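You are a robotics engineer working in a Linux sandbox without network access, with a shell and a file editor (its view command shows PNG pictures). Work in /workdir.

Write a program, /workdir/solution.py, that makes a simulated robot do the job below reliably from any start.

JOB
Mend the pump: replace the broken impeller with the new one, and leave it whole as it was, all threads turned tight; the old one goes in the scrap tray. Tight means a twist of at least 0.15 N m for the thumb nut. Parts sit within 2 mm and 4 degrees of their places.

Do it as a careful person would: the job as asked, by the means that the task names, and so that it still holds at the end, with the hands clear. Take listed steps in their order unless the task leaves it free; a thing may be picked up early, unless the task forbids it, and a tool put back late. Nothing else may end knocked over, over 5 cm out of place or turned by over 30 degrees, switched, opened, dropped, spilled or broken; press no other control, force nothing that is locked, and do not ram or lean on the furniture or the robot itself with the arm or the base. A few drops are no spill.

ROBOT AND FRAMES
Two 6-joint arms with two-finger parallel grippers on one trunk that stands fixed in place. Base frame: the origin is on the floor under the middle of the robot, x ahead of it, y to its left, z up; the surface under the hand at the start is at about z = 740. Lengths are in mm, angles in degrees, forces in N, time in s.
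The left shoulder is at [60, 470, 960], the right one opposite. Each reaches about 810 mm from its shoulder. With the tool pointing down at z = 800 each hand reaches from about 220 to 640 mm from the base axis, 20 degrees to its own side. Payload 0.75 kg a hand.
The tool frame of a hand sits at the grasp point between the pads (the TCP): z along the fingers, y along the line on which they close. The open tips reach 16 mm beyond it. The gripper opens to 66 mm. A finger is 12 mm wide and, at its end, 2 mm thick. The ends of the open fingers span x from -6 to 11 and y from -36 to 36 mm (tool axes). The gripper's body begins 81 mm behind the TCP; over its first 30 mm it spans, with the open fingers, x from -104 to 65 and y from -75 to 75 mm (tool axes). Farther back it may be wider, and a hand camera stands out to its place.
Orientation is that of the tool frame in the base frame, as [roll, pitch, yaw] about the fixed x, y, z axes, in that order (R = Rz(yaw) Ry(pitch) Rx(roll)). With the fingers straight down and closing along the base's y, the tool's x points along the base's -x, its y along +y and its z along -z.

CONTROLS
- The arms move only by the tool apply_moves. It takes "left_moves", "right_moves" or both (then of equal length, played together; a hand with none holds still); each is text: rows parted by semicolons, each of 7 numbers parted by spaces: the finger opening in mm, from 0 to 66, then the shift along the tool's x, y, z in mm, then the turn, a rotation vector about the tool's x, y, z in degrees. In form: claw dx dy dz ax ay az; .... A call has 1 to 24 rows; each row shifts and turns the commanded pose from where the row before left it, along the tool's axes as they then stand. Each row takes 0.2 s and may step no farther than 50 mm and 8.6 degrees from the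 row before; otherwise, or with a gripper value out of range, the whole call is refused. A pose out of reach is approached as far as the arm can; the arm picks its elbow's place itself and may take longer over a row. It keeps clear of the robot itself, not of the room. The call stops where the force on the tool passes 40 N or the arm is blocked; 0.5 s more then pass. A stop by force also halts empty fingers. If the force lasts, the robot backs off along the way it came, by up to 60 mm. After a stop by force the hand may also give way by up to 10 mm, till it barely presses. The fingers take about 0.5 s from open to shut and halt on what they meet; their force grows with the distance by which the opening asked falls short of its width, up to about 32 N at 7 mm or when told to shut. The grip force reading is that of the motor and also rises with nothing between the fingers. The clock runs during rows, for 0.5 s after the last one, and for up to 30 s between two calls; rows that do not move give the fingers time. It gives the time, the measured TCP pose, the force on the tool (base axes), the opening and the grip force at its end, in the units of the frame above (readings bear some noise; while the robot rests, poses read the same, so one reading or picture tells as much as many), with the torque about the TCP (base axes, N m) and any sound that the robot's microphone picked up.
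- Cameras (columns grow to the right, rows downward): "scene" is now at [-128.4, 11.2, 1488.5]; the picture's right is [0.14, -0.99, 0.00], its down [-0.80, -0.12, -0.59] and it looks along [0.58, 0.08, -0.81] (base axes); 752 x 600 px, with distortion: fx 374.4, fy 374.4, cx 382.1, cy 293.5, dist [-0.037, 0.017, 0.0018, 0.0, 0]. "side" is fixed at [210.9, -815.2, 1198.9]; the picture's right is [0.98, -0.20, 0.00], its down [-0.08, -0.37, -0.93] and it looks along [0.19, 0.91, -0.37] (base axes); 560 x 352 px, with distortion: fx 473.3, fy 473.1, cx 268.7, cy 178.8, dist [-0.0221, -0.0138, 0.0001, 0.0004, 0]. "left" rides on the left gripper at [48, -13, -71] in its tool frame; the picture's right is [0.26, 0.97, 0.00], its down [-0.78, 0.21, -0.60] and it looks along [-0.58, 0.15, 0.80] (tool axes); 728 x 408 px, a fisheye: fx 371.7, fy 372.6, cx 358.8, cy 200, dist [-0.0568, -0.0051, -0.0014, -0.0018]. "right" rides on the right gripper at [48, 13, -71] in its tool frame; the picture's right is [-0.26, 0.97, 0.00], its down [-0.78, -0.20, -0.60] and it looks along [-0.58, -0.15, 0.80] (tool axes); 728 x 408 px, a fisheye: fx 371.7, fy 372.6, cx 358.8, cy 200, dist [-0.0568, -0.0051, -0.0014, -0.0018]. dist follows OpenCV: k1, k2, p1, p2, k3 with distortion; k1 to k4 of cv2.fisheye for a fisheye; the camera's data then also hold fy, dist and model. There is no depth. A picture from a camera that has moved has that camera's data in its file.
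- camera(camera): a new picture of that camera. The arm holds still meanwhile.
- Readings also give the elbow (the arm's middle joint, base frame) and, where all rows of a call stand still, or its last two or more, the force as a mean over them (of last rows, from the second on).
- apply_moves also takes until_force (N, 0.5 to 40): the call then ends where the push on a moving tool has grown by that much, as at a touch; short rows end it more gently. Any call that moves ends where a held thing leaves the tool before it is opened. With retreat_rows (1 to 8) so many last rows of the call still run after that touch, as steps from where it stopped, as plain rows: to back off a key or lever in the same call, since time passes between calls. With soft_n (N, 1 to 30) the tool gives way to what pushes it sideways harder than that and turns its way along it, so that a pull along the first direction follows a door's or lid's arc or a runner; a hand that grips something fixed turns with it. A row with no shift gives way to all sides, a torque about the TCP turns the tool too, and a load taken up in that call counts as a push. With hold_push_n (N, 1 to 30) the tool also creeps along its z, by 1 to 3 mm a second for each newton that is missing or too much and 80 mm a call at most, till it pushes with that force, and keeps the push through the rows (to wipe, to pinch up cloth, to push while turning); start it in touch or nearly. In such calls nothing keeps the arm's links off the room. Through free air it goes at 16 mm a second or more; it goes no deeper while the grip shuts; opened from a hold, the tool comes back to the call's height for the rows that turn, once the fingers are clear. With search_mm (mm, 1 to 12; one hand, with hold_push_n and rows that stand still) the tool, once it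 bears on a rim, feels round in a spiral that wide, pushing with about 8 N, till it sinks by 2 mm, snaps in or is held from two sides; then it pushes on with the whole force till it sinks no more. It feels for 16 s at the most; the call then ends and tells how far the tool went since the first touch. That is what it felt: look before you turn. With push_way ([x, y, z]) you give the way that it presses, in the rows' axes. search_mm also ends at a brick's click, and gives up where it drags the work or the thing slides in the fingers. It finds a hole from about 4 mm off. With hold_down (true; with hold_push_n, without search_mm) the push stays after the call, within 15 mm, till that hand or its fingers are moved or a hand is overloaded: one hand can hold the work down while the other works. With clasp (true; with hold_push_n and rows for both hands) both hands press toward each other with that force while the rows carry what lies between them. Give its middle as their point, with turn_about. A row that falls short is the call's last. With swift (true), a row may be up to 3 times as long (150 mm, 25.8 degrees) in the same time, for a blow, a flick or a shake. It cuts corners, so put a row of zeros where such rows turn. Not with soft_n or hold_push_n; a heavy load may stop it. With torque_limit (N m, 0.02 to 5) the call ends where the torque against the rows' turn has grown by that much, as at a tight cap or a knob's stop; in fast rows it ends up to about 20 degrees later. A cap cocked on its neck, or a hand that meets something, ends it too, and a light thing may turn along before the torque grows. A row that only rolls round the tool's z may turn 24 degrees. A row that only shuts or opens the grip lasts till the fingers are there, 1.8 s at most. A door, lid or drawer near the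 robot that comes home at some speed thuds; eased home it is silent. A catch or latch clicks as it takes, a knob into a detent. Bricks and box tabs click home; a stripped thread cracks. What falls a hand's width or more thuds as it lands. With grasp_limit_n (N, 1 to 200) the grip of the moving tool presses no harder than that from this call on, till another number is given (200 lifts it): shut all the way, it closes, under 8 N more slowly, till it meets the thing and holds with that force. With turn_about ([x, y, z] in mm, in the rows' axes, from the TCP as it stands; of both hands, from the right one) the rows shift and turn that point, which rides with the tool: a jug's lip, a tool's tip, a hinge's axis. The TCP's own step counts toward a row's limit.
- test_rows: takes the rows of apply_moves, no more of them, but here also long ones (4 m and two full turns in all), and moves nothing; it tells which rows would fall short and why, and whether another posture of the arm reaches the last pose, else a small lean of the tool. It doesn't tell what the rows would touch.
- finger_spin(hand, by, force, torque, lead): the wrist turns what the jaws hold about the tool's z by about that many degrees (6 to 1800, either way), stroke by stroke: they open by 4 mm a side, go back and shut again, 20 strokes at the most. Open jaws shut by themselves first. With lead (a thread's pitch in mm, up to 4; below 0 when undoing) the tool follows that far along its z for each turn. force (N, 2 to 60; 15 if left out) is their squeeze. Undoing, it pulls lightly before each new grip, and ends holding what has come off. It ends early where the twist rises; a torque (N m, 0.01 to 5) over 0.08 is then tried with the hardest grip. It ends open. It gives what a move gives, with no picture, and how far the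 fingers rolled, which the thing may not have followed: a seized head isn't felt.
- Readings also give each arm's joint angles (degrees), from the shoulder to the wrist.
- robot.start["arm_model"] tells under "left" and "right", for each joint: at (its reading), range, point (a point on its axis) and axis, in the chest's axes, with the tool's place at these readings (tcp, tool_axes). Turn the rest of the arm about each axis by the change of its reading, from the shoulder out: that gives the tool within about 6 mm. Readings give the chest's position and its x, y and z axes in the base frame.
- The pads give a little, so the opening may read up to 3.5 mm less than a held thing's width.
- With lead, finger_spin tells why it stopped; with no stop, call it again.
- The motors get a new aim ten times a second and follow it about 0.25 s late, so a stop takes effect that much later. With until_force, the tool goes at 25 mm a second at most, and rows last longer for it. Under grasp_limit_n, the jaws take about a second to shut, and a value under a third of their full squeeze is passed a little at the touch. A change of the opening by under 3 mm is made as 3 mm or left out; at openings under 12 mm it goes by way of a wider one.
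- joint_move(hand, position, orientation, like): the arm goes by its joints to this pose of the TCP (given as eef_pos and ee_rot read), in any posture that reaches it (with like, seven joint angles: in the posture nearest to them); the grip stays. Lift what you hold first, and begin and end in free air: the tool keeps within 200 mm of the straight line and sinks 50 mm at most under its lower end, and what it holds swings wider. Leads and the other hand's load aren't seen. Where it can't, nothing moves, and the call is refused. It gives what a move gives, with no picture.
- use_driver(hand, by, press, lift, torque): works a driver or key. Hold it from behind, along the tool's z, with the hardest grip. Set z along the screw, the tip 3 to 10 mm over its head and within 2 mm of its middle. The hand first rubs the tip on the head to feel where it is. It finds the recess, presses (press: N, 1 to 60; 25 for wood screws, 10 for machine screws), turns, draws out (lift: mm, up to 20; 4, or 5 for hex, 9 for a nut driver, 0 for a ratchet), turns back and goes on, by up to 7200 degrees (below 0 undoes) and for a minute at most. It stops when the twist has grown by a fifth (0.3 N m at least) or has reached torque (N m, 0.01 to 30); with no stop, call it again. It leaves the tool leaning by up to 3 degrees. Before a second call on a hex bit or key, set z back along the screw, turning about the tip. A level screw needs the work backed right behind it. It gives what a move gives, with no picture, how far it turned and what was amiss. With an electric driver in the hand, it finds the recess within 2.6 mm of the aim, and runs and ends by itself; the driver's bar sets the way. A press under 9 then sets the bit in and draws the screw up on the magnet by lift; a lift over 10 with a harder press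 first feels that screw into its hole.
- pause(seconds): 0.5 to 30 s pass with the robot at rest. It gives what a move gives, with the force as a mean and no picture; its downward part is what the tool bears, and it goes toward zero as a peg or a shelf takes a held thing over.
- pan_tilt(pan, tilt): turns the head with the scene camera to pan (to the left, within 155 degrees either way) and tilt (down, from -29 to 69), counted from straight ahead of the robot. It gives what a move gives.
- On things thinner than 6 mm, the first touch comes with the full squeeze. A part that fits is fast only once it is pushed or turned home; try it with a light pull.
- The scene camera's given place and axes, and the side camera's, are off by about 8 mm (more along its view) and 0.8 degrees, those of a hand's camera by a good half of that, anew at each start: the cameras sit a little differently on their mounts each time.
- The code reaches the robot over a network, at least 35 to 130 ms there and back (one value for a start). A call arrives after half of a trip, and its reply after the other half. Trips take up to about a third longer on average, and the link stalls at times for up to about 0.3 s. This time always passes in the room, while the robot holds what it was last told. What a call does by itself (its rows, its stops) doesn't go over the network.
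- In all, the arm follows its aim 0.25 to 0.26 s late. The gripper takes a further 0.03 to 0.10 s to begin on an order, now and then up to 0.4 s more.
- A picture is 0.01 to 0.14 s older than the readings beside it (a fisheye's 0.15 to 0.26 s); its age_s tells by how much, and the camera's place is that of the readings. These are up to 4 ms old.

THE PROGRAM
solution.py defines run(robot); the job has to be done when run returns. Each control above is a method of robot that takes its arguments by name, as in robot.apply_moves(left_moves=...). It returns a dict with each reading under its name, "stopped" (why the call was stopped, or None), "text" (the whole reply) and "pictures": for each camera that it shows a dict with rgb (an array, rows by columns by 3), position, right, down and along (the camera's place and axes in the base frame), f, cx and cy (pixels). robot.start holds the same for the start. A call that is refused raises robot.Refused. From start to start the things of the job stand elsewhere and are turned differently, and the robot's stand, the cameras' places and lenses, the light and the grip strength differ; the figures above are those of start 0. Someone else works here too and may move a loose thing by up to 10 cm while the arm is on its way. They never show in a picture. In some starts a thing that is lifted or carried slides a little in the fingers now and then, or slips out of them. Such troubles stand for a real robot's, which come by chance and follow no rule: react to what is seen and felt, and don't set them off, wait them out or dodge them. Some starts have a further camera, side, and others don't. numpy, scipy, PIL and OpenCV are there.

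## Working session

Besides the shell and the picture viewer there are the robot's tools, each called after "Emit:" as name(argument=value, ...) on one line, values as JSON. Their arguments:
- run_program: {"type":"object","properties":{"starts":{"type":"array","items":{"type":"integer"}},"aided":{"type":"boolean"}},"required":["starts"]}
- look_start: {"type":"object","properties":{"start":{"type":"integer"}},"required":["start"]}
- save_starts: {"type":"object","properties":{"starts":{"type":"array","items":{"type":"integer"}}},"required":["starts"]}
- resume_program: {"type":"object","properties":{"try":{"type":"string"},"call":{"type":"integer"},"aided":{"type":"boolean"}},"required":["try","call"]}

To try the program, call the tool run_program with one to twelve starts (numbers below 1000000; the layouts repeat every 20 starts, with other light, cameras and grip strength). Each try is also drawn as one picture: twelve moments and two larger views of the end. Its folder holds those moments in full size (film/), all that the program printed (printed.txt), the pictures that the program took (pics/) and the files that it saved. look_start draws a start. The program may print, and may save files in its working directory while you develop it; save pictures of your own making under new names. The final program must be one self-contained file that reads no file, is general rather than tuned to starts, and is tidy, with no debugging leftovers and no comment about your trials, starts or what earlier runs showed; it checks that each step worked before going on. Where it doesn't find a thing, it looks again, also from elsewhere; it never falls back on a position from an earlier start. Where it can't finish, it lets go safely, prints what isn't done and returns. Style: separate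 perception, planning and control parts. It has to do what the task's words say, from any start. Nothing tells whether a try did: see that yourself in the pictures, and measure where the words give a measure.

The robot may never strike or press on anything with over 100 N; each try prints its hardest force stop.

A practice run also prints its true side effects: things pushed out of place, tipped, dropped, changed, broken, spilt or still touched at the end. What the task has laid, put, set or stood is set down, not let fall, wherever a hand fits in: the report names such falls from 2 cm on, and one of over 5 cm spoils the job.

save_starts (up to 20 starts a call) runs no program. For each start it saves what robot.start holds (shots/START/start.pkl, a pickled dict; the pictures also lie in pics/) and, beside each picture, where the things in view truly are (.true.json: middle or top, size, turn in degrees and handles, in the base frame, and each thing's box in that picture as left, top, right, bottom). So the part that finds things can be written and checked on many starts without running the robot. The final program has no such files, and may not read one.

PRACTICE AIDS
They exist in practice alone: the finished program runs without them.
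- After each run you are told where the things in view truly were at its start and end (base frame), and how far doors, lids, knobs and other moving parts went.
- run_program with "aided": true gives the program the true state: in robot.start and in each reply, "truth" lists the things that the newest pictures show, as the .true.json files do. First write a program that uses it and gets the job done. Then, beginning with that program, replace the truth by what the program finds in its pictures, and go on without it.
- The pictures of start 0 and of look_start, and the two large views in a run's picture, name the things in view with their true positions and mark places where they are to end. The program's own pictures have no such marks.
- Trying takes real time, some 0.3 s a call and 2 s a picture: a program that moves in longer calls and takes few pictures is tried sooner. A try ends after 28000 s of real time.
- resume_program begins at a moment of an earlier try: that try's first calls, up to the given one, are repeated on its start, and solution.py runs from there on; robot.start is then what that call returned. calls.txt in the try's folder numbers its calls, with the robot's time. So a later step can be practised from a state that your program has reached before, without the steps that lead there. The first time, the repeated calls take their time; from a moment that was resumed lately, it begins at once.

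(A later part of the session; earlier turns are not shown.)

```bash
cd /workdir; python3 dev/build.py; wc -l src/*.py solution.py; cat src/60_skills.py
```

```text
   146 src/10_geometry.py
   221 src/20_shapes.py
   248 src/30_vision.py
    74 src/35_scene.py
   139 src/37_sight.py
   421 src/40_plan.py
   193 src/50_arm.py
   427 src/60_skills.py
   137 src/70_job.py
  2006 solution.py
  4012 total
# ======================================================================================================
# Control: finding, taking, setting down and fitting parts
# ======================================================================================================


class Eyes:
    """Moves the cameras about and keeps the bench up to date. One arm works while the other waits at home."""

    def __init__(self, robot):
        self.robot = robot
        self.arms = [Arm(robot, "left"), Arm(robot, "right")]
        self.bench = Bench()
        self.calibration = Calibration(self.arms)
        self.slip = np.zeros(3)

    def travel(self, arm, goal):
        """Goes up, over everything that stands on the table, and down to the goal."""
        for other in self.arms:
            if other is not arm and goal is not arm.home:
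                self.go_home(other)
        load = self.bench.load_of(arm)
        level = self.bench.top() + 22 + (load.pinch + 12 if load else 18)
        start, end = (raised(at, max(0, level - at[2, 3])) for at in (arm.tool, goal))
        near = apart(start, end) < 15 and norm(step_of(inv(start) @ end)[3:]) < 30
        legs = [] if near else [(start, 20), (end, 25 if load else 40)]
        for tool, pace in legs + [(goal, 20)]:
            tool = within_reach(arm, tool)
            if norm(step_of(inv(arm.tool) @ tool)) > 6:
                arm.move(tool, pace=pace)

    def go_home(self, arm):
        if norm((arm.tool - arm.home)[:3, 3]) > 40:
            self.travel(arm, arm.home)

    def scenes(self):
        """Pictures from the head with the arms out of the way, each from another angle."""
        for turn_to in (None, (18, 45), (-18, 45), (0, 52)):
            for arm in self.arms:
                self.go_home(arm)
            if turn_to:
                self.robot.pan_tilt(pan=turn_to[0], tilt=turn_to[1])
            self.robot.pause(seconds=0.5)
            yield Scene(self.robot.camera(camera="scene")["pictures"]["scene"], self.slip)

    def survey(self):
        """Finds the board, the tray and the free room, and the pump if it is not yet known."""
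        bench = self.bench
        for scene in self.scenes():
            bench.board, bench.tray = newest(scene.board(), bench.board), newest(scene.tray(), bench.tray)
            if bench.pump is None:
                bench.pump = scene.closed_pump(bench.pump_shape())
            if bench.board is not None and bench.tray is not None and bench.pump is not None:
                bench.room = scene.room()
                return
        raise Trouble("the pump, the board or the tray is not in sight")

    def calibrate(self, arm):
        """Learns how the camera sits and how far the joints are off, from three views of the pump."""
        for inward in (0, 120, 220):
            self.travel(arm, shift(0, -np.sign(arm.shoulder[1]) * inward, 0) @ arm.home)
            if arm.learn_mount():
                break
        for depth, swing in ((160, 0), (120, 40), (120, -40)):
            self.travel(arm, viewpoint(arm, carry(self.bench.pump, 70 * UP), depth, swing))
            self.sight_pump(arm, arm.look())

    def align_head(self):
        """Learns how far the head's camera is off, from where it shows the pump."""
        seen = next(self.scenes()).closed_pump(self.bench.pump_shape())
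        if seen is not None and apart(seen, self.bench.pump) < 40:
            self.slip += (self.bench.pump - seen)[:3, 3]

    def sight_pump(self, arm, view, unsure=None):
        """Where the pump stands as seen from this hand, if enough of it lies in the picture."""
        bench, shape = self.bench, self.bench.pump_shape(unsure)
        if view.shows(view.outline(shape, bench.pump)[1]).sum() < 32:
            return bench.pump
        fit = see_pump(view, shape, bench.pump)
        if not fit.good(0.4, 25):
            raise PumpGone("the pump is not where it was")
        bench.pump = self.calibration.learn(arm, view, fit, bench.pump)
        return fit.frame

    def find_pump(self):
        bench = self.bench
        for scene in self.scenes():
            fit = hunt(scene.view, bench.pump_shape(), bench.pump, 120, range(-45, 46, 5))[0]
            if fit.good(0.4):
                bench.pump = standing(fit.frame, TABLE)
                self.calibration.forget_pump()
                return

    def sight_held(self, part):
        """Measures how the part sits in the fingers, and gives the picture with the part left out."""
        view = part.arm.look()
        fit = see_held(view, part, part.arm.tool)
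        if not part.fills(part.arm.gap) or not fit.good(0.4, 25):
            raise Trouble(f"the {part.name} does not sit in the fingers")
        part.held = inv(part.arm.tool) @ fit.frame
        view.cover_up([carry(inv(view.camera) @ fit.frame, hull) for hull in part.shape.hulls()])
        return view

    def sight_mounted(self, arm, part):
        """Where a part stands on the pump, and how it lies to its seat."""
        view = arm.look()
        seat = self.sight_pump(arm, view, part) @ part.seat
        shape = part.shape.plus(self.bench.pump_shape(part, without=True), inv(part.seat), edges=False)
        fit = see_seated(view, part, shape, seat)
        if not fit.good(0.4, 25):
            raise PumpGone(f"the {part.name} is not in its place on the pump")
        return fit.frame, step_of(inv(seat) @ fit.frame)

    def sight_loose(self, arm, part, expected, radius):
        """Updates the place of a part that rests on the table, and tells whether it is there."""
        fit = see_loose(arm.look(), self.bench, part, expected, radius)
        if fit:
            part.frame, part.lost = resting(fit.frame, fit.frame[2, 3], within=7), False
        return bool(fit)

    def visit(self, arm, part, expected):
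        """Looks down on a place, and tells whether the part is there."""
        point = carry(expected, part.height * UP)
        near_pump = apart(expected, self.bench.pump) < 130
        arm.claw = part.opening
        depth = max(80, 2 * part.radius, near_pump * (self.bench.top() + 35 - point[2]))
        self.travel(arm, viewpoint(arm, point, depth))
        return self.sight_loose(arm, part, expected, 30)

    def nearest_arm(self, frame):
        return min(self.arms, key=lambda arm: norm(frame[:3, 3] - arm.shoulder))

    def likely_places(self, part):
        """Places where the head sees something like the part, and then places all round its last one."""
        bench = self.bench
        around = raised(bench.board, BOARD_FLOOR) if part.frame is None else bench.spot_at(part.frame[:3, 3])
        for scene in self.scenes():
            yield from [guess for guess in scene.candidates(part, around) if not bench.taken(guess, part)][:4]
        for radius in (0, 60, 120):
            for angle in np.linspace(0, 360, radius // 10 or 1, endpoint=False):
                yield shift(*polar(radius, angle)) @ around

    def search(self, part):
        """Looks for a part that is not where it was, and checks each likely place with a hand."""
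        bench, visited = self.bench, []
        for guess in self.likely_places(part):
            point = guess[:3, 3]
            open_table = bench.margin(point) > -45 and norm(point[:2]) > TRUNK + 45 and apart(guess, bench.pump) > 45
            if open_table and all(apart(guess, other) > 15 for other in visited):
                visited.append(guess)
                if self.visit(self.nearest_arm(guess), part, standing(guess, bench.level(point))):
                    return
        raise Trouble(f"the {part.name} is nowhere to be seen")

    def find_lost(self, part):
        """Looks for a part that has slipped out of the fingers. Over the pump it may have dropped back on."""
        seat = self.bench.pump @ part.seat
        for level in (part.rest, part.mouth) if apart(part.frame, seat) < 40 else ():
            if self.visit(self.nearest_arm(seat), part, resting(seat, TABLE + level)):
                if apart(part.frame, seat) < 4 and abs(part.frame[2, 3] - TABLE - part.rest) < 5:
                    self.bench.note_mounted(part, part.frame)
                return
        self.search(part)

    def sight_tray(self, arm):
        """Looks at the tray from the hand, and tells whether it is about where it was."""
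        bench, load = self.bench, self.bench.load_of(arm)
        view = self.sight_held(load) if load else arm.look()
        tray = see_tray(view, bench.tray)
        bench.tray = newest(tray, bench.tray)
        return tray is not None


class Hands(Eyes):
    """What the robot can do with a part."""

    # Sideways offsets at which a part is offered to its studs or shaft, one after the other.
    FEELERS = [(0, 0, 0)] * 2 + [polar(radius, angle) for radius in (0.8, 1.5) for angle in range(0, 720, 144)]
    # For each degree of lean, the turn that a nut falls behind over its thread, and the twist felt on a free one.
    LEAN_LOSS, LEAN_DRAG = 10.0, 0.009

    def let_go(self, part):
        """Opens the fingers and draws the hand straight up."""
        arm = part.arm
        arm.relax()
        arm.grip(part.opening)
        part.arm = None
        arm.move(raised(arm.tool, 25), pace=8)

    def reach_over(self, part, hold):
        """Brings the open hand over the part, with a look at the pump if the part is on it."""
        hold.arm.claw = part.opening
        self.travel(hold.arm, raised(hold.tool(part, self.bench.place_of(part)), 45))
        if part.mounted:
            self.sight_pump(hold.arm, hold.arm.look(), part)

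    def take(self, part, hold):
        """Takes the part from the table or off the pump. Tells whether it came free."""
        arm, bench = hold.arm, self.bench
        if part.loose and hold.risk > UNSAFE:
            raise Trouble(f"the {part.name} lies where no hand can safely take it")
        failures = arm.failures
        if part.loose:
            arm.failures = failures + [hold.tool(part, part.frame)]
        self.reach_over(part, hold)
        arm.settle(raised(hold.tool(part, bench.place_of(part)), 24), within=3)
        if part.mounted:
            frame = self.sight_mounted(arm, part)[0]
        elif self.sight_loose(arm, part, part.frame, 8):
            frame = part.frame
        else:
            raise Trouble(f"the {part.name} is gone")
        arm.settle(hold.tool(part, frame))
        arm.relax(0.5)
        arm.grip(0, grasp_limit_n=part.squeeze)
        if not part.fills(arm.gap):
            raise Trouble(f"the fingers did not close on the {part.name}")
        start = arm.tool
        if part.mounted and part in bench.nuts:
            arm.move(raised(start, 12), pace=2)
            if arm.tool[2, 3] < start[2, 3] + 4:
                arm.relax()
                arm.grip(part.opening)
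                return False
        part.arm, part.held, part.mounted, part.undone = arm, inv(start) @ frame, False, 0.0
        arm.move(raised(start, 26), pace=3)
        arm.move(within_reach(arm, raised(start, 45)), pace=10)
        self.sight_held(part)
        arm.failures = failures
        return True

    def set_down(self, part, spot, any_yaw=True):
        """Lowers the part till it touches, and lets go."""
        arm, bench = part.arm, self.bench
        heading = heading_of(hand_at(bench, part, spot)) if any_yaw else None
        self.travel(arm, hand_for(part, raised(spot, 30), heading))
        try:
            self.sight_held(part)
            clear = 8
        except Trouble:
            if not part.fills(arm.gap):
                raise
            clear = 24
        goal = hand_for(part, spot, heading)
        arm.move(raised(goal, clear), pace=8)
        lag = arm.tool[2, 3] - goal[2, 3] - clear
        for height in range(clear - 11 if clear < 12 else clear - 5, -25, -4):
            arm.move(raised(goal, height - lag), pace=3)
            if arm.tool[2, 3] > goal[2, 3] + height + 2.5:
                break
        part.frame = resting(arm.tool @ part.held, spot[2, 3])
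        self.let_go(part)
        if not self.sight_loose(arm, part, part.frame, 8):
            print(f"The {part.name} does not stand where it was set down.")

    def put_aside(self, part, arms):
        """Sets the held part down within reach of these arms, or a fallen nut as near to upright as can be."""
        if part.fallen:
            self.set_down(part, plan_righting(self.bench, part), any_yaw=False)
        else:
            self.set_down(part, plan_spot(self.bench, part, arms, lean_of(part))[0])

    def fetch(self, part, goal):
        """Gets the part into a hand that can bring it to the goal, by way of the table if no one arm does both."""
        bench = self.bench
        for _ in range(12):
            if part.arm:
                reaches = not part.fallen and stretch(part.arm, hand_at(bench, part, goal)) < FULL_STRETCH + 4
                if reaches and not part.slid:
                    return
                self.put_aside(part, [part.arm] if reaches else self.arms)
                continue
            if part.frame is None and not part.mounted:
                self.search(part)
            elif part.loose and not self.visit(plan_route(bench, self.arms, part, goal)[0].arm, part, part.frame):
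                self.search(part)
            if part.fallen:
                self.take(part, plan_fallen_hold(bench, self.arms, part))
                continue
            hold, spot = plan_route(bench, self.arms, part, goal)
            self.take(part, hold)
            if spot is not None:
                self.set_down(part, spot)
        raise Trouble(f"the {part.name} cannot be brought to its place")

    def sight_both(self, part):
        """The pump's place, and the pose of the held part in the pump's frame."""
        pump = self.sight_pump(part.arm, self.sight_held(part))
        return pump, inv(pump) @ part.arm.tool @ part.held

    def dock(self, part):
        """Threads the held part onto its studs or shaft, and lowers it till it rests."""
        arm, bench = part.arm, self.bench
        above = hand_at(bench, part, raised(bench.pump @ part.hover, 35))
        heading = None if part is bench.cover else heading_of(above)
        self.travel(arm, above)
        pump, _ = self.sight_both(part)
        inward = polar(0.25, bearing(arm.shoulder - pump[:3, 3]))
        for feeler in self.FEELERS:
            aim = shift(*inward + feeler)
            for attempt in range(4):
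                if part.slid:
                    raise Trouble(f"the {part.name} has slid in the fingers")
                arm.settle(hand_for(part, aim @ pump @ part.hover, heading), part.held[:3, 3], 0.4 if attempt else 0.8)
                pump, _ = self.sight_both(part)
                miss = step_of(inv(aim @ pump @ part.hover) @ arm.tool @ part.held)
                if norm(miss[:2]) < 0.55 and abs(miss[2]) < 2 and (heading is not None or abs(miss[5]) < 0.6):
                    break
            goal = hand_for(part, aim @ pump @ part.hover, heading)
            if self.lower(part, goal):
                return
            arm.move(raised(goal, 6), pace=3)
        raise Trouble(f"the {part.name} does not go on")

    def lower(self, part, goal):
        """Lowers the held part from the hover step by step, and tells whether it followed down to its rest."""
        top = part.hover[2, 3]
        for level in [*np.arange(top - 9, part.rest, -9), part.rest - 2.5, part.rest - 7]:
            part.arm.sink(raised(goal, level - top))
            height = self.height_of(part)
            if height < part.rest + 1.5 or height > min(part.mouth - 2, level + 7):
                break
        return height < part.rest + 3

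    def height_of(self, part):
        """How high the held part is in the pump's frame. The arm may be bent by a touch, so it learns nothing."""
        view = self.sight_held(part)
        fit = see_pump(view, self.bench.pump_shape(), self.bench.pump)
        return (inv(fit.frame if fit.good(0.4, 25) else self.bench.pump) @ part.arm.tool @ part.held)[2, 3]

    def handiest(self, part, reach=EASY_STRETCH):
        """The easiest hold on a part on the pump; the arm that is already there has some preference."""
        holds = [plan_hold(self.bench, arm, part, self.bench.place_of(part), reach=reach) for arm in self.arms]
        return min(holds, key=lambda hold: hold.cost + 2 * (apart(hold.arm.tool, hold.arm.home) < 60))

    def press_home(self, part):
        """Presses on the hub with the shut fingertips till the impeller snaps onto its seat."""
        hold = self.handiest(part)
        arm = hold.arm
        self.reach_over(part, hold)
        tip = np.array([min(7, 3 + hold.lean / 2), 0, 16])
        frame = self.sight_mounted(arm, part)[0]
        for force in (31, 35, 38):
            tool = pose(tool_axes(hold.heading, hold.lean), carry(frame, (part.height + 3) * UP)) @ shift(*-tip)
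            arm.grip(0)
            arm.settle(tool, tip, within=1.2)
            snapped = "snap" in arm.press(force)
            arm.move(raised(tool, 20), pace=8)
            arm.grip(part.opening)
            frame, off = self.sight_mounted(arm, part)
            if snapped:
                break
        if off[2] > (3.5 if snapped else 2.3):
            raise Trouble(f"the {part.name} does not snap on")

    def strokes(self, nut, hold):
        """Readies the open hand for one stroke after another, and gives the range of its roll."""
        bench, arm = self.bench, hold.arm
        self.reach_over(nut, hold)
        arm.claw = STROKE_OPENING
        for _ in range(60):
            arm.settle(raised(hold.tool(nut, bench.place_of(nut)), 26), within=3)
            tool = hold.tool(nut, raised(self.sight_mounted(arm, nut)[0], max(-0.5, 1.2 - 0.1 * hold.lean)))
            arm.settle(tool, within=0.7)
            arm.relax(0.5)
            low, high = plan_sweep(bench, nut, arm, raised(tool, -nut.rise))
            middle, rise = arm.joints[5], nut.rise
            while True:
                yield low, middle, high
                drift = carry(arm.tool, PINCH) - carry(tool, PINCH) - UP * (nut.rise - rise)
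                if norm(drift[:2]) > 2.5 or abs(drift[2]) > 2.5 or not nut.fills(arm.gap):
                    break
            arm.roll_to(middle, STROKE_OPENING)
        raise Trouble("the hand does not stay on the thumb nut")

    def stroke(self, nut, arm, start, angle, squeeze, rate=23.9):
        """Takes the nut with the hand rolled to the start, and turns it by the angle."""
        arm.roll_to(start, STROKE_OPENING)
        before = arm.joints[5]
        arm.roll(angle, 0, rate, LEAD * (0 < nut.undone < THREAD), grasp_limit_n=squeeze)
        if nut.fills(arm.gap):
            nut.undone -= arm.joints[5] - before

    def leave_nut(self, arm, middle):
        arm.roll_to(middle, STROKE_OPENING)
        arm.move(raised(arm.tool, 25), pace=8)

    def unscrew(self, nut, angle):
        """Undoes the nut till it has been turned back by this angle in all."""
        hold = self.handiest(nut, STEADY_STRETCH)
        for low, middle, high in self.strokes(nut, hold):
            self.stroke(nut, hold.arm, high, low - high, 32 if nut.undone < 100 else 22)
            if nut.undone >= angle:
                return self.leave_nut(hold.arm, middle)

    def screw_tight(self, nut):
        """Runs the nut down, and turns it on till three firm turns in a row meet a twist that counts as tight.

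        Till the nut is a good turn past its reckoned seat, the twist has to show a margin.
        """
        hold, twists = self.handiest(nut, STEADY_STRETCH), []
        for low, middle, high in self.strokes(nut, hold):
            to_go = nut.undone + self.LEAN_LOSS * hold.lean
            if to_go <= 0:
                twist = self.try_twist(nut, hold, middle)
                twists = twists + [twist] if twist > TIGHT + 0.05 * (to_go > -400) else []
            if not twists:
                angle = min(high - low, max(80, to_go + 20))
                self.stroke(nut, hold.arm, np.clip(middle - angle / 2, low, high - angle), angle, 20)
            if len(twists) == 3 or to_go < -2500:
                break
        self.leave_nut(hold.arm, middle)
        nut.undone = 0.0
        height = self.sight_mounted(hold.arm, nut)[1][2]
        if len(twists) < 3 or height > 1.5:
            nut.undone = max(0, height) * 360 / LEAD
            raise Trouble(f"the thumb nut seems {'to stand too high' if len(twists) == 3 else 'not to get tight'}")
        print(f"The thumb nut holds a twist of {min(twists):.2f} N m.")

    def try_twist(self, nut, hold, middle):
        """Turns the nut on slowly with a firm grip. Gives the twist beyond the wrist's friction and the pads' drag."""
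        arm = hold.arm
        arm.roll_to(middle - 24, STROKE_OPENING)
        arm.roll(12, STROKE_OPENING, rate=4)
        friction = arm.twist
        arm.roll(24, 0, rate=4, grasp_limit_n=32)
        nut.undone -= 24
        return (abs(arm.twist - friction) - self.LEAN_DRAG * hold.lean) * nut.fills(arm.gap)
```

```bash
cd /workdir; cat src/70_job.py; cat src/50_arm.py
```

```text
# ======================================================================================================
# The job
# ======================================================================================================


class Job(Hands):
    """The steps of the job. Each can be begun anew from whatever state a mishap has left."""

    def steps(self):
        bench = self.bench
        steps = [("find the things", self.prepare)]
        steps += [(f"take off thumb nut {k + 1}", partial(self.remove, nut)) for k, nut in enumerate(bench.nuts)]
        steps += [("take off the cover", partial(self.remove, bench.cover)),
                  ("put the broken impeller in the scrap tray", self.scrap),
                  ("press the new impeller on", partial(self.mount, bench.new)),
                  ("put the cover on", partial(self.mount, bench.cover))]
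        steps += [(f"screw thumb nut {k + 1} tight", partial(self.mount, nut)) for k, nut in enumerate(bench.nuts)]
        return steps

    def prepare(self):
        self.survey()
        for arm in self.arms:
            self.calibrate(arm)
        self.align_head()

    def remove(self, part):
        """Takes a nut or the cover off the pump and stands it on a free spot."""
        bench = self.bench
        self.survey()
        if part.loose:
            if apart(part.frame, bench.pump) < 100:
                self.fetch(part, plan_spot(bench, part, self.arms, 0)[0])
                self.put_aside(part, [part.arm])
            return
        for angle in THREAD + np.array([60, 600, 1300, 2400]):
            if part in bench.nuts and part.undone < angle - 60:
                self.unscrew(part, angle)
            hold, spot = plan_removal(bench, self.arms, part)
            if self.take(part, hold):
                return self.set_down(part, spot)
        raise Trouble(f"the {part.name} does not come off")

    def scrap(self):
        """Lays the broken impeller in the tray. If it fell in there, it is taken up once more and laid down."""
        bench, part = self.bench, self.bench.old
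        self.survey()
        if part.fell or not (part.loose and in_tray(bench, part.frame)):
            part.fell = False
            self.fetch(part, plan_scrap_spot(bench, self.arms))
            arm = part.arm
            self.travel(arm, within_reach(arm, viewpoint(arm, carry(bench.tray, 15 * UP), 150)))
            if not self.sight_tray(arm):
                self.survey()
            self.set_down(part, plan_scrap_spot(bench, [arm]))
        arm = self.nearest_arm(bench.tray)
        if not self.visit(arm, part, part.frame):
            self.search(part)
        self.travel(arm, viewpoint(arm, carry(bench.tray, 15 * UP), 150))
        self.sight_tray(arm)
        if not in_tray(bench, part.frame):
            raise Trouble("the broken impeller is not in the tray")

    def mount(self, part):
        """Puts a part on the pump and makes it fast."""
        bench = self.bench
        if part is bench.cover and part.mounted and not self.sits_right(part):
            self.take(part, self.handiest(part))
        if not part.mounted:
            self.fetch(part, bench.pump @ part.hover)
            self.dock(part)
            bench.note_mounted(part, part.arm.tool @ part.held)
            self.let_go(part)
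        if part in bench.nuts:
            self.screw_tight(part)
        elif part is bench.new:
            self.press_home(part)
        elif not self.sits_right(part):
            raise Trouble(f"the {part.name} does not sit right")

    def sits_right(self, part):
        hold = self.handiest(part)
        self.reach_over(part, hold)
        off = self.sight_mounted(hold.arm, part)[1]
        return norm(off[:3]) < 1.8 and norm(off[3:]) < 3

    def free_hands(self):
        """Draws the hands out of the work, sets down what they hold, and notes what has slipped out of them."""
        for arm in self.arms:
            arm.rest()
            part = self.bench.load_of(arm)
            if part and not part.fills(arm.gap):
                part.arm, part.frame, part.lost, part.fell = None, arm.tool @ part.held, True, True
            if not (part and part.arm):
                arm.relax()
                arm.grip(np.clip(arm.gap + 10, 30, 66))
            if apart(arm.tool, arm.home) > 40:
                arm.move(within_reach(arm, raised(arm.tool, 30)), pace=5)
            if part and part.arm:
                self.put_aside(part, [arm])

    def recover(self, trouble):
        """Empties the hands and finds what has gone astray."""
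        self.free_hands()
        if isinstance(trouble, PumpGone):
            self.find_pump()
        for part in self.bench.parts:
            if part.lost:
                self.find_lost(part)

    def persist(self, action, remedy=None, attempts=7):
        """Does a step, beginning it anew after each mishap and its remedy. Tells whether it was done."""
        trouble = None
        for _ in range(attempts):
            try:
                if trouble and remedy:
                    remedy(trouble)
                action()
                return True
            except (Trouble, self.robot.Refused, np.linalg.LinAlgError) as mishap:
                trouble = mishap
                print(f"Mishap: {mishap}.")
        return False

    def withdraw(self):
        self.free_hands()
        for arm in self.arms:
            self.go_home(arm)


def run(robot):
    job = Job(robot)
    steps = job.steps()
    while steps and job.persist(steps[0][1], job.recover):
        print(f"Done: {steps.pop(0)[0]}.")
    job.persist(job.withdraw)
    if steps:
        print("Not done: " + "; ".join(name for name, _ in steps) + ".")
# ======================================================================================================
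# Control: the arms
# ======================================================================================================


class Trouble(Exception):
    """A step did not work."""


class PumpGone(Trouble):
    """The pump has to be found anew."""


class Arm:
    """One arm. Its poses are true ones: the joint offsets learnt from the pictures are allowed for."""

    # For each joint: its run-up, its friction, the way it turns as the hand comes down, and its lead in doing so.
    SIDE_RUN = np.array([3.0, 0, 0, 3.0, 0, 3.0])
    FRICTION = np.array([0.15, 0.65, 0.5, 0.2, 0.2, 0.3])
    DOWNWARD = np.array([-1.0, 1, 1, -1, -1, -1])
    TRIM = np.array([-0.05, -0.55, 0.0, -0.2, -0.2, -0.3])

    def __init__(self, robot, side):
        self.robot, self.side = robot, side
        start = robot.start
        self.shoulder = np.array(start["chest position"]) + start["arm_model"][side]["point"][1]
        self.home = pose(tool_axes(0), (330, 400 if side == "left" else -400, 1020))
        self.offsets = np.array([0.0, -1.0, 1.5, 0.0, -1.5, 0.0])
        self.trim = self.TRIM.copy()
        self.take_readings(start)
        self.aim, self.wanted = self.read.copy(), self.joints
        self.claw = 66.0
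        self.failures = []
        self.given_mount = inv(self.read) @ View(start["pictures"][side]).camera
        self.mount = self.given_mount

    def take_readings(self, reply):
        axes = Rotation.from_euler("xyz", reply[self.side + "_ee_rot"], degrees=True).as_matrix()
        self.read = pose(axes, reply[self.side + "_eef_pos"])
        self.gap = reply[self.side + "_finger_gap"]
        self.twist = axes[:, 2] @ reply[self.side + "_torque"]
        self.reply = reply

    @property
    def joints(self):
        return backward(self.read, self.shoulder)

    @property
    def tool(self):
        return forward(self.joints + self.offsets, self.shoulder)

    def joints_for(self, tool):
        return backward(tool, self.shoulder) - self.offsets

    def halted(self, expected=False):
        """Whether the last call ended early, which leaves the command where the arm is."""
        early = bool(self.reply["stopped"]) or "out of reach" in self.reply["text"]
        if early:
            self.aim, self.wanted = self.read.copy(), self.joints
        if self.reply["stopped"] and not expected:
            raise Trouble(f"the {self.side} arm stopped: {self.reply['stopped']}")
        return early

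    def play(self, rows, may_stop=False, **options):
        """Plays the rows and tells whether all of them ran."""
        for first in range(0, len(rows), 24):
            batch = np.round(rows[first:first + 24], 3)
            text = "; ".join(" ".join("%.3f" % value for value in row) for row in batch)
            self.take_readings(self.robot.apply_moves(**{self.side + "_moves": text}, **options))
            self.claw = batch[-1][0]
            if self.halted(may_stop):
                return False
            for row in batch:
                self.aim = self.aim @ step(row[1:])
        return True

    def steer(self, commands):
        """Leads the commanded pose through these joint angles."""
        rows, at = [], self.aim
        for command in commands:
            whole = step_of(inv(at) @ forward(command, self.shoulder))
            count = int(max(1, np.ceil(norm(whole[:3]) / 49), np.ceil(norm(whole[3:]) / 8.5)))
            stations = [at @ step(whole * k / count) for k in range(count + 1)]
            rows += [(self.claw, *step_of(inv(a) @ b)) for a, b in zip(stations, stations[1:])]
            at = stations[-1]
        self.play(rows)

    def jump(self, command):
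        """Commands these joint angles outright, which also clears the drift that rows leave."""
        aim = forward(command, self.shoulder)
        try:
            self.take_readings(self.robot.joint_move(
                hand=self.side, position=aim[:3, 3].tolist(), like=list(self.reply[self.side + "_joint angles"]),
                orientation=Rotation.from_matrix(aim[:3, :3]).as_euler("xyz", degrees=True).tolist()))
            self.aim = aim
            self.halted()
        except self.robot.Refused:
            self.steer([command])
        self.wanted = self.joints

    def led(self, joints, way):
        """What to command so that joints that turn this way (-1 to 1) come to rest at these angles."""
        return joints + self.trim + (way - self.DOWNWARD) * self.FRICTION

    def move(self, *tools, pace=40.0):
        """Goes straight from pose to pose, leading each joint by its friction. Long rolls keep off the stops."""
        commands = []
        for tool in tools:
            at, roll = forward(self.wanted + self.offsets, self.shoulder), self.joints_for(tool)[5] - self.wanted[5]
            roll *= abs(roll) > 120
            whole = step_of(inv(at) @ tool @ pose(about_z(-roll)))
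            count = int(max(1, np.ceil(norm(whole[:3]) / pace), np.ceil(norm(whole[3:] + roll * UP) / 8)))
            for share in np.arange(1, count + 1) / count:
                station = at @ step(whole * share) @ pose(about_z(roll * share))
                before, self.wanted = self.wanted, self.joints_for(station)
                swing = (self.wanted - before) * count
                commands.append(self.led(self.wanted, np.clip(swing / (0.25, 0.25, 0.25, 2, 0.25, 1), -1, 1)))
        self.steer(commands)

    def sink(self, tool):
        """Goes on down to a pose below."""
        self.jump(self.joints_for(tool) + self.trim)

    def settle(self, tool, point=PINCH, within=1.0, height=22.0):
        """Comes down onto the pose till the given point of the hand rests on its goal.

        The joints stick and slip, so that small corrections fail; each attempt takes a whole new run-up.
        """
        for attempt in range(10):
            aside = self.joints_for(within_reach(self, raised(tool, height + 20))) + self.SIDE_RUN
            self.move(raised(tool, height), forward(aside + self.offsets, self.shoulder), pace=15)
            self.sink(raised(tool, height))
            self.sink(tool)
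            miss = norm((carry(self.tool, point) - carry(tool, point)) * (1, 1, 0.4))
            if miss < within * (1 + 0.08 * attempt):
                return
            self.trim += (self.joints_for(tool) - self.joints) * np.clip(miss / 2, 0.4, 1.0)
            self.trim = np.clip(self.trim, self.TRIM - 1.5, self.TRIM + 1.5)
        if miss > 2 + within:
            self.trim = self.TRIM.copy()
            raise Trouble(f"the {self.side} hand does not get to its place")

    def relax(self, share=1.0):
        """Takes the lead off the joints, so that they neither creep nor push."""
        self.wanted = self.joints
        self.steer([self.led(self.wanted, (1 - share) * self.DOWNWARD)])

    def press(self, force):
        """Presses straight down with this force and comes back. Gives what was heard."""
        command, down = backward(self.aim, self.shoulder), -2 * self.aim[2, :3]
        self.play([(self.claw, *down, 0, 0, 0)] * 24, may_stop=True, until_force=force)
        heard = self.reply.get("heard") or ""
        self.jump(command)
        return heard

    def grip(self, claw, **options):
        self.play([(claw, 0, 0, 0, 0, 0, 0)] * 2, **options)

    def roll(self, angle, claw, rate=23.9, lead=0.0, **options):
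        """Sets the fingers, then rolls the hand, following a thread with this lead."""
        count = max(1, int(np.ceil(abs(angle) / rate)))
        rows = [(claw, 0, 0, 0, 0, 0, 0)] + [(claw, 0, 0, lead * angle / 360 / count, 0, 0, angle / count)] * count
        self.play(rows, **options)
        self.wanted = self.joints

    def roll_to(self, angle, claw):
        self.roll(angle - backward(self.aim, self.shoulder)[5], claw)

    def rest(self):
        self.take_readings(self.robot.pause(seconds=0.5))

    def picture(self):
        self.rest()
        return View(self.robot.camera(camera=self.side)["pictures"][self.side])

    def look(self):
        """A view from the hand's camera at its true pose, with the fingers left out."""
        view = self.picture()
        self.read = view.camera @ inv(self.given_mount)
        view.camera = self.tool @ self.mount
        view.cover_up([carry(inv(self.mount), hull) for hull in finger_hulls(self.gap)])
        return view

    def learn_mount(self):
        """Learns how the camera sits on the hand, and tells whether that worked."""
        view = self.picture()
        self.given_mount = inv(self.read) @ view.camera
        fit = find_fingers(view, self.read, self.gap)
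        if fit.good(0.7, 80):
            self.mount = inv(fit.frame) @ view.camera
        return fit.good(0.7, 80)
```

```bash
cd /workdir; cut -c1-200 runs/046_start110/dev.txt | grep -vE "see_standing>|plan_sweep" | sed -n 1,150p
```

```text
   6    7  survey> pump (459.4 38.8 740.0 y-102.0 t0.0) board (462.8 251.9 740.0 y-90.1 t0.0) true [450, 240, 749] y-90 t0 tray (390.4 -166.7 740.0 y-58.9 t0.0) true [379, -179, 755] y-59 t0
   6    7  calibrate left
   9   12   find_fingers> 0.97/120 [ 2.8 -0.1 -2.  -0.   0.4  0.1]
  13   17   see_pump> 0.80/566 d [25.9  3.9  5.6  1.4 -2.5  4. ] (457.8 12.6 745.6 y-98.0 t2.9) true [453, 27, 784] y-101 t0
  17   22   see_pump> 0.80/522 d [ 2.5 -2.4  0.   0.1 -0.7 -0. ] (450.5 32.5 740.0 y-98.3 t0.7) true [453, 27, 784] y-101 t0
  21   26   see_pump> 0.77/521 d [-1.2  1.2 -0.   0.3  0.4  0.2] (453.0 36.2 740.0 y-100.2 t0.5) true [453, 27, 784] y-101 t0
  21   26  calibrate> [ 0.5 -0.9  1.7  1.   0.9  2.7] (451.4 35.2 740.0 y-100.0 t0.0)
  21   26  calibrate right
  26   32   find_fingers> 0.98/120 [ 2.8  2.5 -6.3  0.   0.2  0. ]
  30   37   see_pump> 0.79/599 d [ 4.3 17.9  2.3  3.8 -0.9  0.6] (468.3 27.8 742.3 y-99.5 t3.9) true [453, 27, 784] y-101 t0
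  34   41   see_pump> 0.79/460 d [-0.1  1.8 -0.1  0.9  0.  -0.5] (451.1 33.5 739.9 y-101.1 t0.9) true [453, 27, 784] y-101 t0
  38   46   see_pump> 0.76/557 d [-0.9 -1.9  0.  -0.1  0.3  0.5] (446.8 34.5 740.0 y-100.8 t0.4) true [453, 27, 784] y-101 t0
  38   46  calibrate> [-0.9 -0.9  1.2  3.8 -0.   0.5] (447.9 32.8 740.0 y-100.7 t0.0)
  42   51  align_head> [-11.4  -5.9   0. ]
  42   51  remove ===== thumb nut
  44   53   survey> pump (447.9 32.8 740.0 y-100.7 t0.0) board (451.4 245.9 740.0 y-90.1 t0.0) true [450, 240, 749] y-90 t0 tray (379.0 -172.6 740.0 y-58.9 t0.0) true [379, -179, 755] y-59 t0
  54   67   settle> n2 [-0.   0.4  0.1] reach 574
  56   68   see_pump> 0.86/114 d [ 0.8 -0.3  0.4 -0.1 -0.2 -0.2] (447.4 32.0 740.4 y-100.9 t0.2) true [453, 27, 784] y-101 t0
  56   68   sight_mounted> thumb nut [-0.1 -0.3  0.7  0.2  0.2  0. ] true [504, 17, 831] y-101 t0
  65   78   settle> n3 [-0.3 -0.6  0.2] reach 570
  68   82   stroke> -55 undone 53 p [498.9  22.4 842.4] F [ 3.6 -5.1  1.6] tw 0.30 gap 23.4
  72   87   settle> n1 [ 0.1 -0.3 -0.2] reach 574
  74   88   see_pump> 0.92/119 d [ 0.3  0.   0.2 -0.  -0.2  0.1] (448.0 32.5 740.2 y-100.9 t0.2) true [453, 27, 784] y-101 t0
  74   88   sight_mounted> thumb nut [-0.  -0.  -0.2 -0.   0.2  0. ] true [504, 17, 831] y-50 t0
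  86  102   settle> n4 [ 0.1  0.5 -0.2] reach 570
  89  105   stroke> -55 undone 106 p [497.9  22.5 842.2] F [-0.3  0.8 -0.2] tw 0.35 gap 23.4
  91  108   stroke> -55 undone 159 p [497.9  22.4 841.5] F [-3.   1.3 -0.2] tw 0.22 gap 23.4
  95  113   settle> n1 [ 0.2  0.8 -0.3] reach 574
  97  114   see_pump> 0.90/118 d [ 0.2  0.2 -0.1  0.  -0.1  0.1] (448.3 32.6 739.9 y-100.9 t0.1) true [453, 27, 784] y-101 t0
  97  114   sight_mounted> thumb nut [-0.1 -0.3  0.2  0.1  0.2  0. ] true [504, 18, 831] y46 t0
 100  118   settle> n1 [-0.1  0.6 -0.1] reach 570
 103  121   stroke> -55 undone 213 p [498.   22.6 841.2] F [-4.5  4.2 -0.2] tw 0.27 gap 23.5
 107  126   settle> n1 [ 0.1  0.2 -1.1] reach 574
 109  127   see_pump> 0.92/133 d [ 0.2 -0.   0.2 -0.  -0.1  0. ] (448.1 32.7 740.2 y-100.9 t0.1) true [453, 28, 784] y-101 t0
 109  127   sight_mounted> thumb nut [-0.2 -0.6  0.8  0.3  0.3  0. ] true [504, 18, 831] y97 t0
 115  135   settle> n2 [0.6 0.2 0.5] reach 569
 118  138   stroke> -55 undone 266 p [498.5  22.7 843.9] F [-0.8  0.8  0.7] tw 0.26 gap 23.5
 120  141   stroke> -55 undone 320 p [498.1  22.6 842.1] F [-3.5  3.7 -0.3] tw 0.27 gap 23.4
 124  146   settle> n1 [-0.3 -0.5 -0.2] reach 574
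 126  147   see_pump> 0.93/123 d [-0.   0.3 -0.1  0.  -0.1  0.1] (448.4 32.9 739.9 y-100.9 t0.1) true [453, 28, 784] y-101 t0
 126  147   sight_mounted> thumb nut [-0.1 -0.   0.2  0.   0.2  0. ] true [504, 18, 832] y-160 t0
 138  161   settle> n4 [0.3 0.4 0.3] reach 570
 141  165   stroke> -55 undone 373 p [496.8  22.2 839.8] F [-7.8  6.2 -0.1] tw 0.24 gap 23.0
 145  170   settle> n1 [ 0.3  0.9 -1.2] reach 574
 147  171   see_pump> 0.94/125 d [ 0.  -0.1  0.1  0.  -0.1  0.1] (448.1 33.0 740.1 y-100.9 t0.1) true [453, 28, 784] y-101 t0
 147  171   sight_mounted> thumb nut [-0.1 -0.4  0.8  0.2  0.1  0. ] true [504, 18, 832] y-114 t0
 153  178   settle> n2 [ 0.5  0.1 -0.2] reach 569
 156  181   stroke> -55 undone 427 p [497.4  22.4 841.2] F [-5.4  5.  -0.1] tw 0.21 gap 23.4
 160  186   settle> n1 [ 0.8 -0.1 -0.5] reach 574
 162  188   see_pump> 0.93/107 d [-0.1  0.2 -0.1  0.  -0.1  0. ] (448.4 33.1 739.9 y-100.9 t0.1) true [453, 28, 784] y-101 t0
 162  188   sight_mounted> thumb nut [ 0.  -0.  -0.3  0.   0.2  0. ] true [504, 18, 832] y-65 t0
 165  191   settle> n1 [0.4 0.1 0.1] reach 570
 168  194   stroke> -55 undone 481 p [499.2  22.8 840.7] F [ 4.5 -5.1  2.1] tw 0.19 gap 23.4
 172  200   settle> n1 [0.2 0.  0.2] reach 574
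 174  201   see_pump> 0.91/117 d [-0.1 -0.1 -0.1 -0.  -0.   0. ] (448.1 33.3 739.9 y-100.9 t0.0) true [453, 28, 784] y-101 t0
 174  201   sight_mounted> thumb nut [-0.  -0.2  0.9 -0.   0.2  0. ] true [505, 18, 832] y-13 t0
 177  204   settle> n1 [ 0.2  0.3 -0.1] reach 570
 180  208   stroke> -55 undone 534 p [498.2  22.9 842.4] F [-7.4  6.9  1.1] tw 0.28 gap 23.4
 184  213   settle> n1 [-0.5 -0.8 -0. ] reach 574
 186  214   see_pump> 0.85/119 d [ 0.2 -0.2 -0.1 -0.  -0.   0. ] (448.0 33.1 739.9 y-100.9 t0.0) true [453, 28, 784] y-101 t0
 186  214   sight_mounted> thumb nut [ 0.   0.1  0.7  0.   0.1 -0. ] true [505, 18, 832] y39 t0
 189  217   settle> n1 [-0.5 -0.1  0.1] reach 570
 192  221   stroke> -55 undone 587 p [497.5  22.8 841.6] F [-2.8  1.4  0.7] tw 0.23 gap 23.4
 196  226   settle> n1 [0.6 0.3 0.2] reach 574
 198  227   see_pump> 0.92/118 d [ 0.2 -0.1  0.1 -0.  -0.1  0. ] (448.1 33.0 740.1 y-100.8 t0.1) true [454, 28, 784] y-101 t0
 198  227   sight_mounted> thumb nut [-0.2 -0.3  1.1  0.1  0.1  0. ] true [505, 18, 832] y87 t0
 201  230   settle> n1 [0.2 0.3 0.5] reach 570
 204  234   stroke> -55 undone 640 p [498.9  23.  844. ] F [-0.1 -1.2  0.4] tw 0.29 gap 23.7
 206  237   stroke> -55 undone 694 p [497.   22.9 840.2] F [-5.3  6.  -0.2] tw 0.26 gap 23.0
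 210  243   settle> n1 [-0.3 -0.  -0.1] reach 574
 212  244   see_pump> 0.90/124 d [-0.3  0.1 -0.1 -0.1  0.   0.1] (448.3 33.4 739.9 y-100.7 t0.1) true [454, 28, 784] y-101 t0
 212  244   sight_mounted> thumb nut [-0.1 -0.1  1.2 -0.   0.2  0. ] true [505, 18, 832] y-175 t0
 215  247   settle> n1 [-0.1  0.2 -0. ] reach 570
 218  251   stroke> -55 undone 748 p [498.6  23.3 842.3] F [ 1.6 -2.2 -0.5] tw 0.18 gap 23.4
 222  256   settle> n1 [-0.1 -0.2 -0.5] reach 574
 224  257   see_pump> 0.88/124 d [-0.3  0.1 -0.  -0.   0.   0.1] (448.4 33.4 740.0 y-100.7 t0.0) true [454, 28, 784] y-101 t0
 224  257   sight_mounted> thumb nut [-0.1  0.   1.2  0.   0.2 -0. ] true [505, 18, 833] y-122 t0
 230  264   settle> n2 [ 0.4  0.2 -0.3] reach 570
 233  267   stroke> -55 undone 801 p [497.7  22.5 841.1] F [ 2.2 -4.   3.4] tw 0.17 gap 23.0
 237  273   settle> n1 [-0.8 -0.4 -1. ] reach 574
 239  274   see_pump> 0.89/132 d [-0.   0.1  0.2 -0.  -0.   0.1] (448.4 33.3 740.2 y-100.6 t0.1) true [454, 28, 784] y-101 t0
 239  274   sight_mounted> thumb nut [-0.  -0.2  1.8  0.1  0.1  0. ] true [505, 18, 833] y-72 t0
 242  277   settle> n1 [0.  0.4 0. ] reach 570
 245  281   stroke> -55 undone 855 p [497.5  23.4 843.1] F [-0.7 -0.6 -0.4] tw 0.22 gap 23.5
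 249  286   settle> n1 [-0.5 -0.5  0.2] reach 574
 251  287   see_pump> 0.87/121 d [ 0.  -0.1  0.1 -0.  -0.1  0. ] (448.3 33.3 740.1 y-100.7 t0.1) true [454, 28, 784] y-101 t0
 251  287   sight_mounted> thumb nut [-0.2 -0.3  1.8  0.1  0.2  0. ] true [505, 18, 833] y-25 t0
 254  290   settle> n1 [-0.2  0.  -0.2] reach 570
 257  294   stroke> -55 undone 908 p [498.1  23.2 843.6] F [-0.3 -0.3 -0.6] tw 0.28 gap 23.5
 259  297   stroke> -55 undone 962 p [497.4  23.  842.2] F [ 0.3 -1.3 -0.4] tw 0.22 gap 23.4
 263  302   settle> n1 [-0.3 -0.6 -0.3] reach 574
 265  303   see_pump> 0.92/125 d [-0.1  0.2  0.1  0.1 -0.   0. ] (448.6 33.3 740.1 y-100.6 t0.1) true [454, 28, 784] y-101 t0
 265  303   sight_mounted> thumb nut [-0.  -0.   1.9  0.   0.   0. ] true [505, 18, 833] y72 t0
 268  306   settle> n1 [ 0.1  0.3 -0.1] reach 570
 271  310   stroke> -55 undone 1016 p [498.9  23.2 843.3] F [ 1.4 -1.5 -0.4] tw 0.22 gap 23.5
 275  316   settle> n1 [-0.1  0.2 -1. ] reach 574
 277  316   see_pump> 0.90/128 d [-0.3  0.1 -0.2 -0.  -0.   0.1] (448.5 33.7 739.8 y-100.5 t0.0) true [454, 28, 784] y-101 t0
 277  316   sight_mounted> thumb nut [-0.1  0.1  1.7 -0.1  0.   0. ] true [505, 19, 833] y125 t0
 286  327   settle> n3 [ 0.1  0.6 -0.1] reach 570
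 289  331   stroke> -55 undone 1069 p [497.4  23.2 842.4] F [-6.4  3.8  1.1] tw 0.25 gap 23.2
 293  336   settle> n1 [-0.1 -0.2 -0.1] reach 574
 295  337   see_pump> 0.90/126 d [ 0.   0.2 -0.2  0.  -0.   0. ] (448.6 33.4 739.8 y-100.5 t0.0) true [454, 28, 784] y-101 t0
 295  337   sight_mounted> thumb nut [-0.1 -0.5  2.1  0.3  0.   0. ] true [505, 19, 833] y175 t0
 298  340   settle> n1 [-0.3 -0.4  0.2] reach 569
 301  344   stroke> -55 undone 1123 p [497.8  23.4 843.8] F [ 3.1 -4.2  0.5] tw 0.21 gap 23.4
 303  347   stroke> -55 undone 1177 p [496.1  22.7 840.6] F [-5.   4.8  0.7] tw 0.21 gap 22.7
 307  352   settle> n1 [-0.1  0.4  0. ] reach 574
 309  353   see_pump> 0.90/124 d [-0.3  0.2  0.  -0.   0.   0.1] (448.8 33.7 740.0 y-100.5 t0.0) true [454, 28, 784] y-100 t0
 309  353   sight_mounted> thumb nut [-0.1 -0.1  2.2 -0.   0.   0. ] true [505, 19, 833] y-92 t0
 315  360   settle> n2 [ 0.1 -0.2 -0.1] reach 570
 318  364   stroke> -55 undone 1230 p [498.3  23.3 843.3] F [ 1.8 -2.4  2.6] tw 0.17 gap 23.4
 322  369   settle> n1 [0.1 0.  0.1] reach 574
 324  370   see_pump> 0.91/118 d [-0.1  0.1 -0.   0.  -0.   0. ] (448.7 33.6 740.0 y-100.5 t0.0) true [454, 28, 784] y-100 t0
 324  370   sight_mounted> thumb nut [-0.1 -0.1  2.5  0.   0.2 -0. ] true [505, 19, 833] y-43 t0
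 327  374   settle> n1 [0.3 0.4 0.1] reach 570
 330  377   stroke> -55 undone 1284 p [498.3  23.6 844.3] F [-3.6  3.4  0.6] tw 0.24 gap 23.7
 332  380   stroke> -55 undone 1337 p [499.   23.2 842.5] F [ 5.4 -6.8 -0.4] tw 0.24 gap 23.0
 336  386   settle> n1 [-0.2  0.4  0.3] reach 574
 338  387   see_pump> 0.89/122 d [ 0.   0.1 -0.1  0.  -0.   0.1] (448.7 33.6 739.9 y-100.4 t0.0) true [454, 28, 784] y-100 t0
 338  387   sight_mounted> thumb nut [ 0.   0.2  2.4 -0.1  0.2 -0. ] true [505, 19, 834] y61 t0
 341  390   settle> n1 [ 0.5  0.4 -0. ] reach 570
 344  394   stroke> -55 undone 1390 p [499.   23.3 843.6] F [ 3.7 -3.9 -0.2] tw 0.23 gap 23.4
 348  399   settle> n1 [0.7 0.3 0.2] reach 574
 350  400   see_pump> 0.90/125 d [ 0.  -0.1  0.1  0.  -0.   0. ] (448.6 33.6 740.1 y-100.4 t0.0) true [454, 28, 784] y-100 t0
 350  400   sight_mounted> thumb nut [-0.1 -0.2  2.8 -0.1  0.1 -0. ] true [505, 19, 834] y110 t0
 353  404   settle> n1 [-0.3  0.4 -0.1] reach 570
 356  407   stroke> -55 undone 1444 p [497.8  23.2 843.7] F [ 1.5 -1.6 -0.2] tw 0.23 gap 23.4
 360  412   settle> n1 [-0.1  0.   0.2] reach 574
 362  413   see_pump> 0.91/120 d [ 0.1  0.1  0.3 -0.  -0.   0. ] (448.7 33.5 740.3 y-100.4 t0.0) true [454, 28, 784] y-100 t0
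 362  413   sight_mounted> thumb nut [-0.1 -0.2  3.   0.   0.  -0. ] true [505, 19, 834] y158 t0
 365  417   settle> n1 [-0.   0.3 -0.1] reach 570
 368  420   stroke> -55 undone 1498 p [498.1  23.4 844.6] F [ 1.5 -3.1 -0.5] tw 0.23 gap 23.7
 372  426   settle> n1 [0.4 0.2 0.1] reach 574
 374  427   see_pump> 0.86/136 d [ 0.  -0.3  0.2 -0.  -0.   0. ] (448.4 33.6 740.2 y-100.4 t0.0) true [454, 28, 784] y-100 t0
 374  427   sight_mounted> thumb nut [-0.1 -0.1  2.9 -0.1  0.1  0. ] true [505, 19, 834] y-150 t0
 377  430   settle> n1 [ 0.3  0.4 -0. ] reach 570
 380  434   stroke> -55 undone 1551 p [499.   23.5 843.2] F [ 1.  -1.7  0.3] tw 0.24 gap 23.2
 384  439   settle> n1 [ 0.1  0.3 -0.4] reach 574
 386  440   see_pump> 0.89/124 d [ 0.1 -0.   0.1 -0.  -0.   0. ] (448.6 33.5 740.1 y-100.4 t0.0) true [454, 28, 784] y-100 t0
 386  440   sight_mounted> thumb nut [-0.  -0.2  3.1 -0.   0.2 -0. ] true [505, 19, 834] y-97 t0
 392  447   settle> n2 [0.3 0.1 0.4] reach 570
 395  450   stroke> -55 undone 1604 p [498.3  23.6 845.9] F [-8.2  8.9 -0.9] tw 0.24 gap 23.7
 397  453   stroke> -55 undone 1658 p [498.1  23.4 844.7] F [ 1.7 -3.5  3.5] tw 0.22 gap 23.5
 401  459   settle> n1 [-0.9 -0.6 -0.9] reach 574
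 403  460   see_pump> 0.88/128 d [ 0.  -0.  -0.1 -0.  -0.   0.1] (448.6 33.6 739.9 y-100.3 t0.0) true [454, 28, 784] y-100 t0
 403  460   sight_mounted> thumb nut [-0.1 -0.2  3.3 -0.   0.2 -0. ] true [505, 19, 834] y0 t0
 406  463   settle> n1 [-0.4  0.5  0.3] reach 570
 409  467   stroke> -55 undone 1711 p [497.8  23.9 845.7] F [-6.7  6.4  0.6] tw 0.28 gap 23.7
 411  470   stroke> -55 undone 1765 p [497.1  23.4 843.5] F [ 5.2 -7.7  2.2] tw 0.22 gap 23.2
 415  475   settle> n1 [ 0.   0.4 -0.3] reach 574
```

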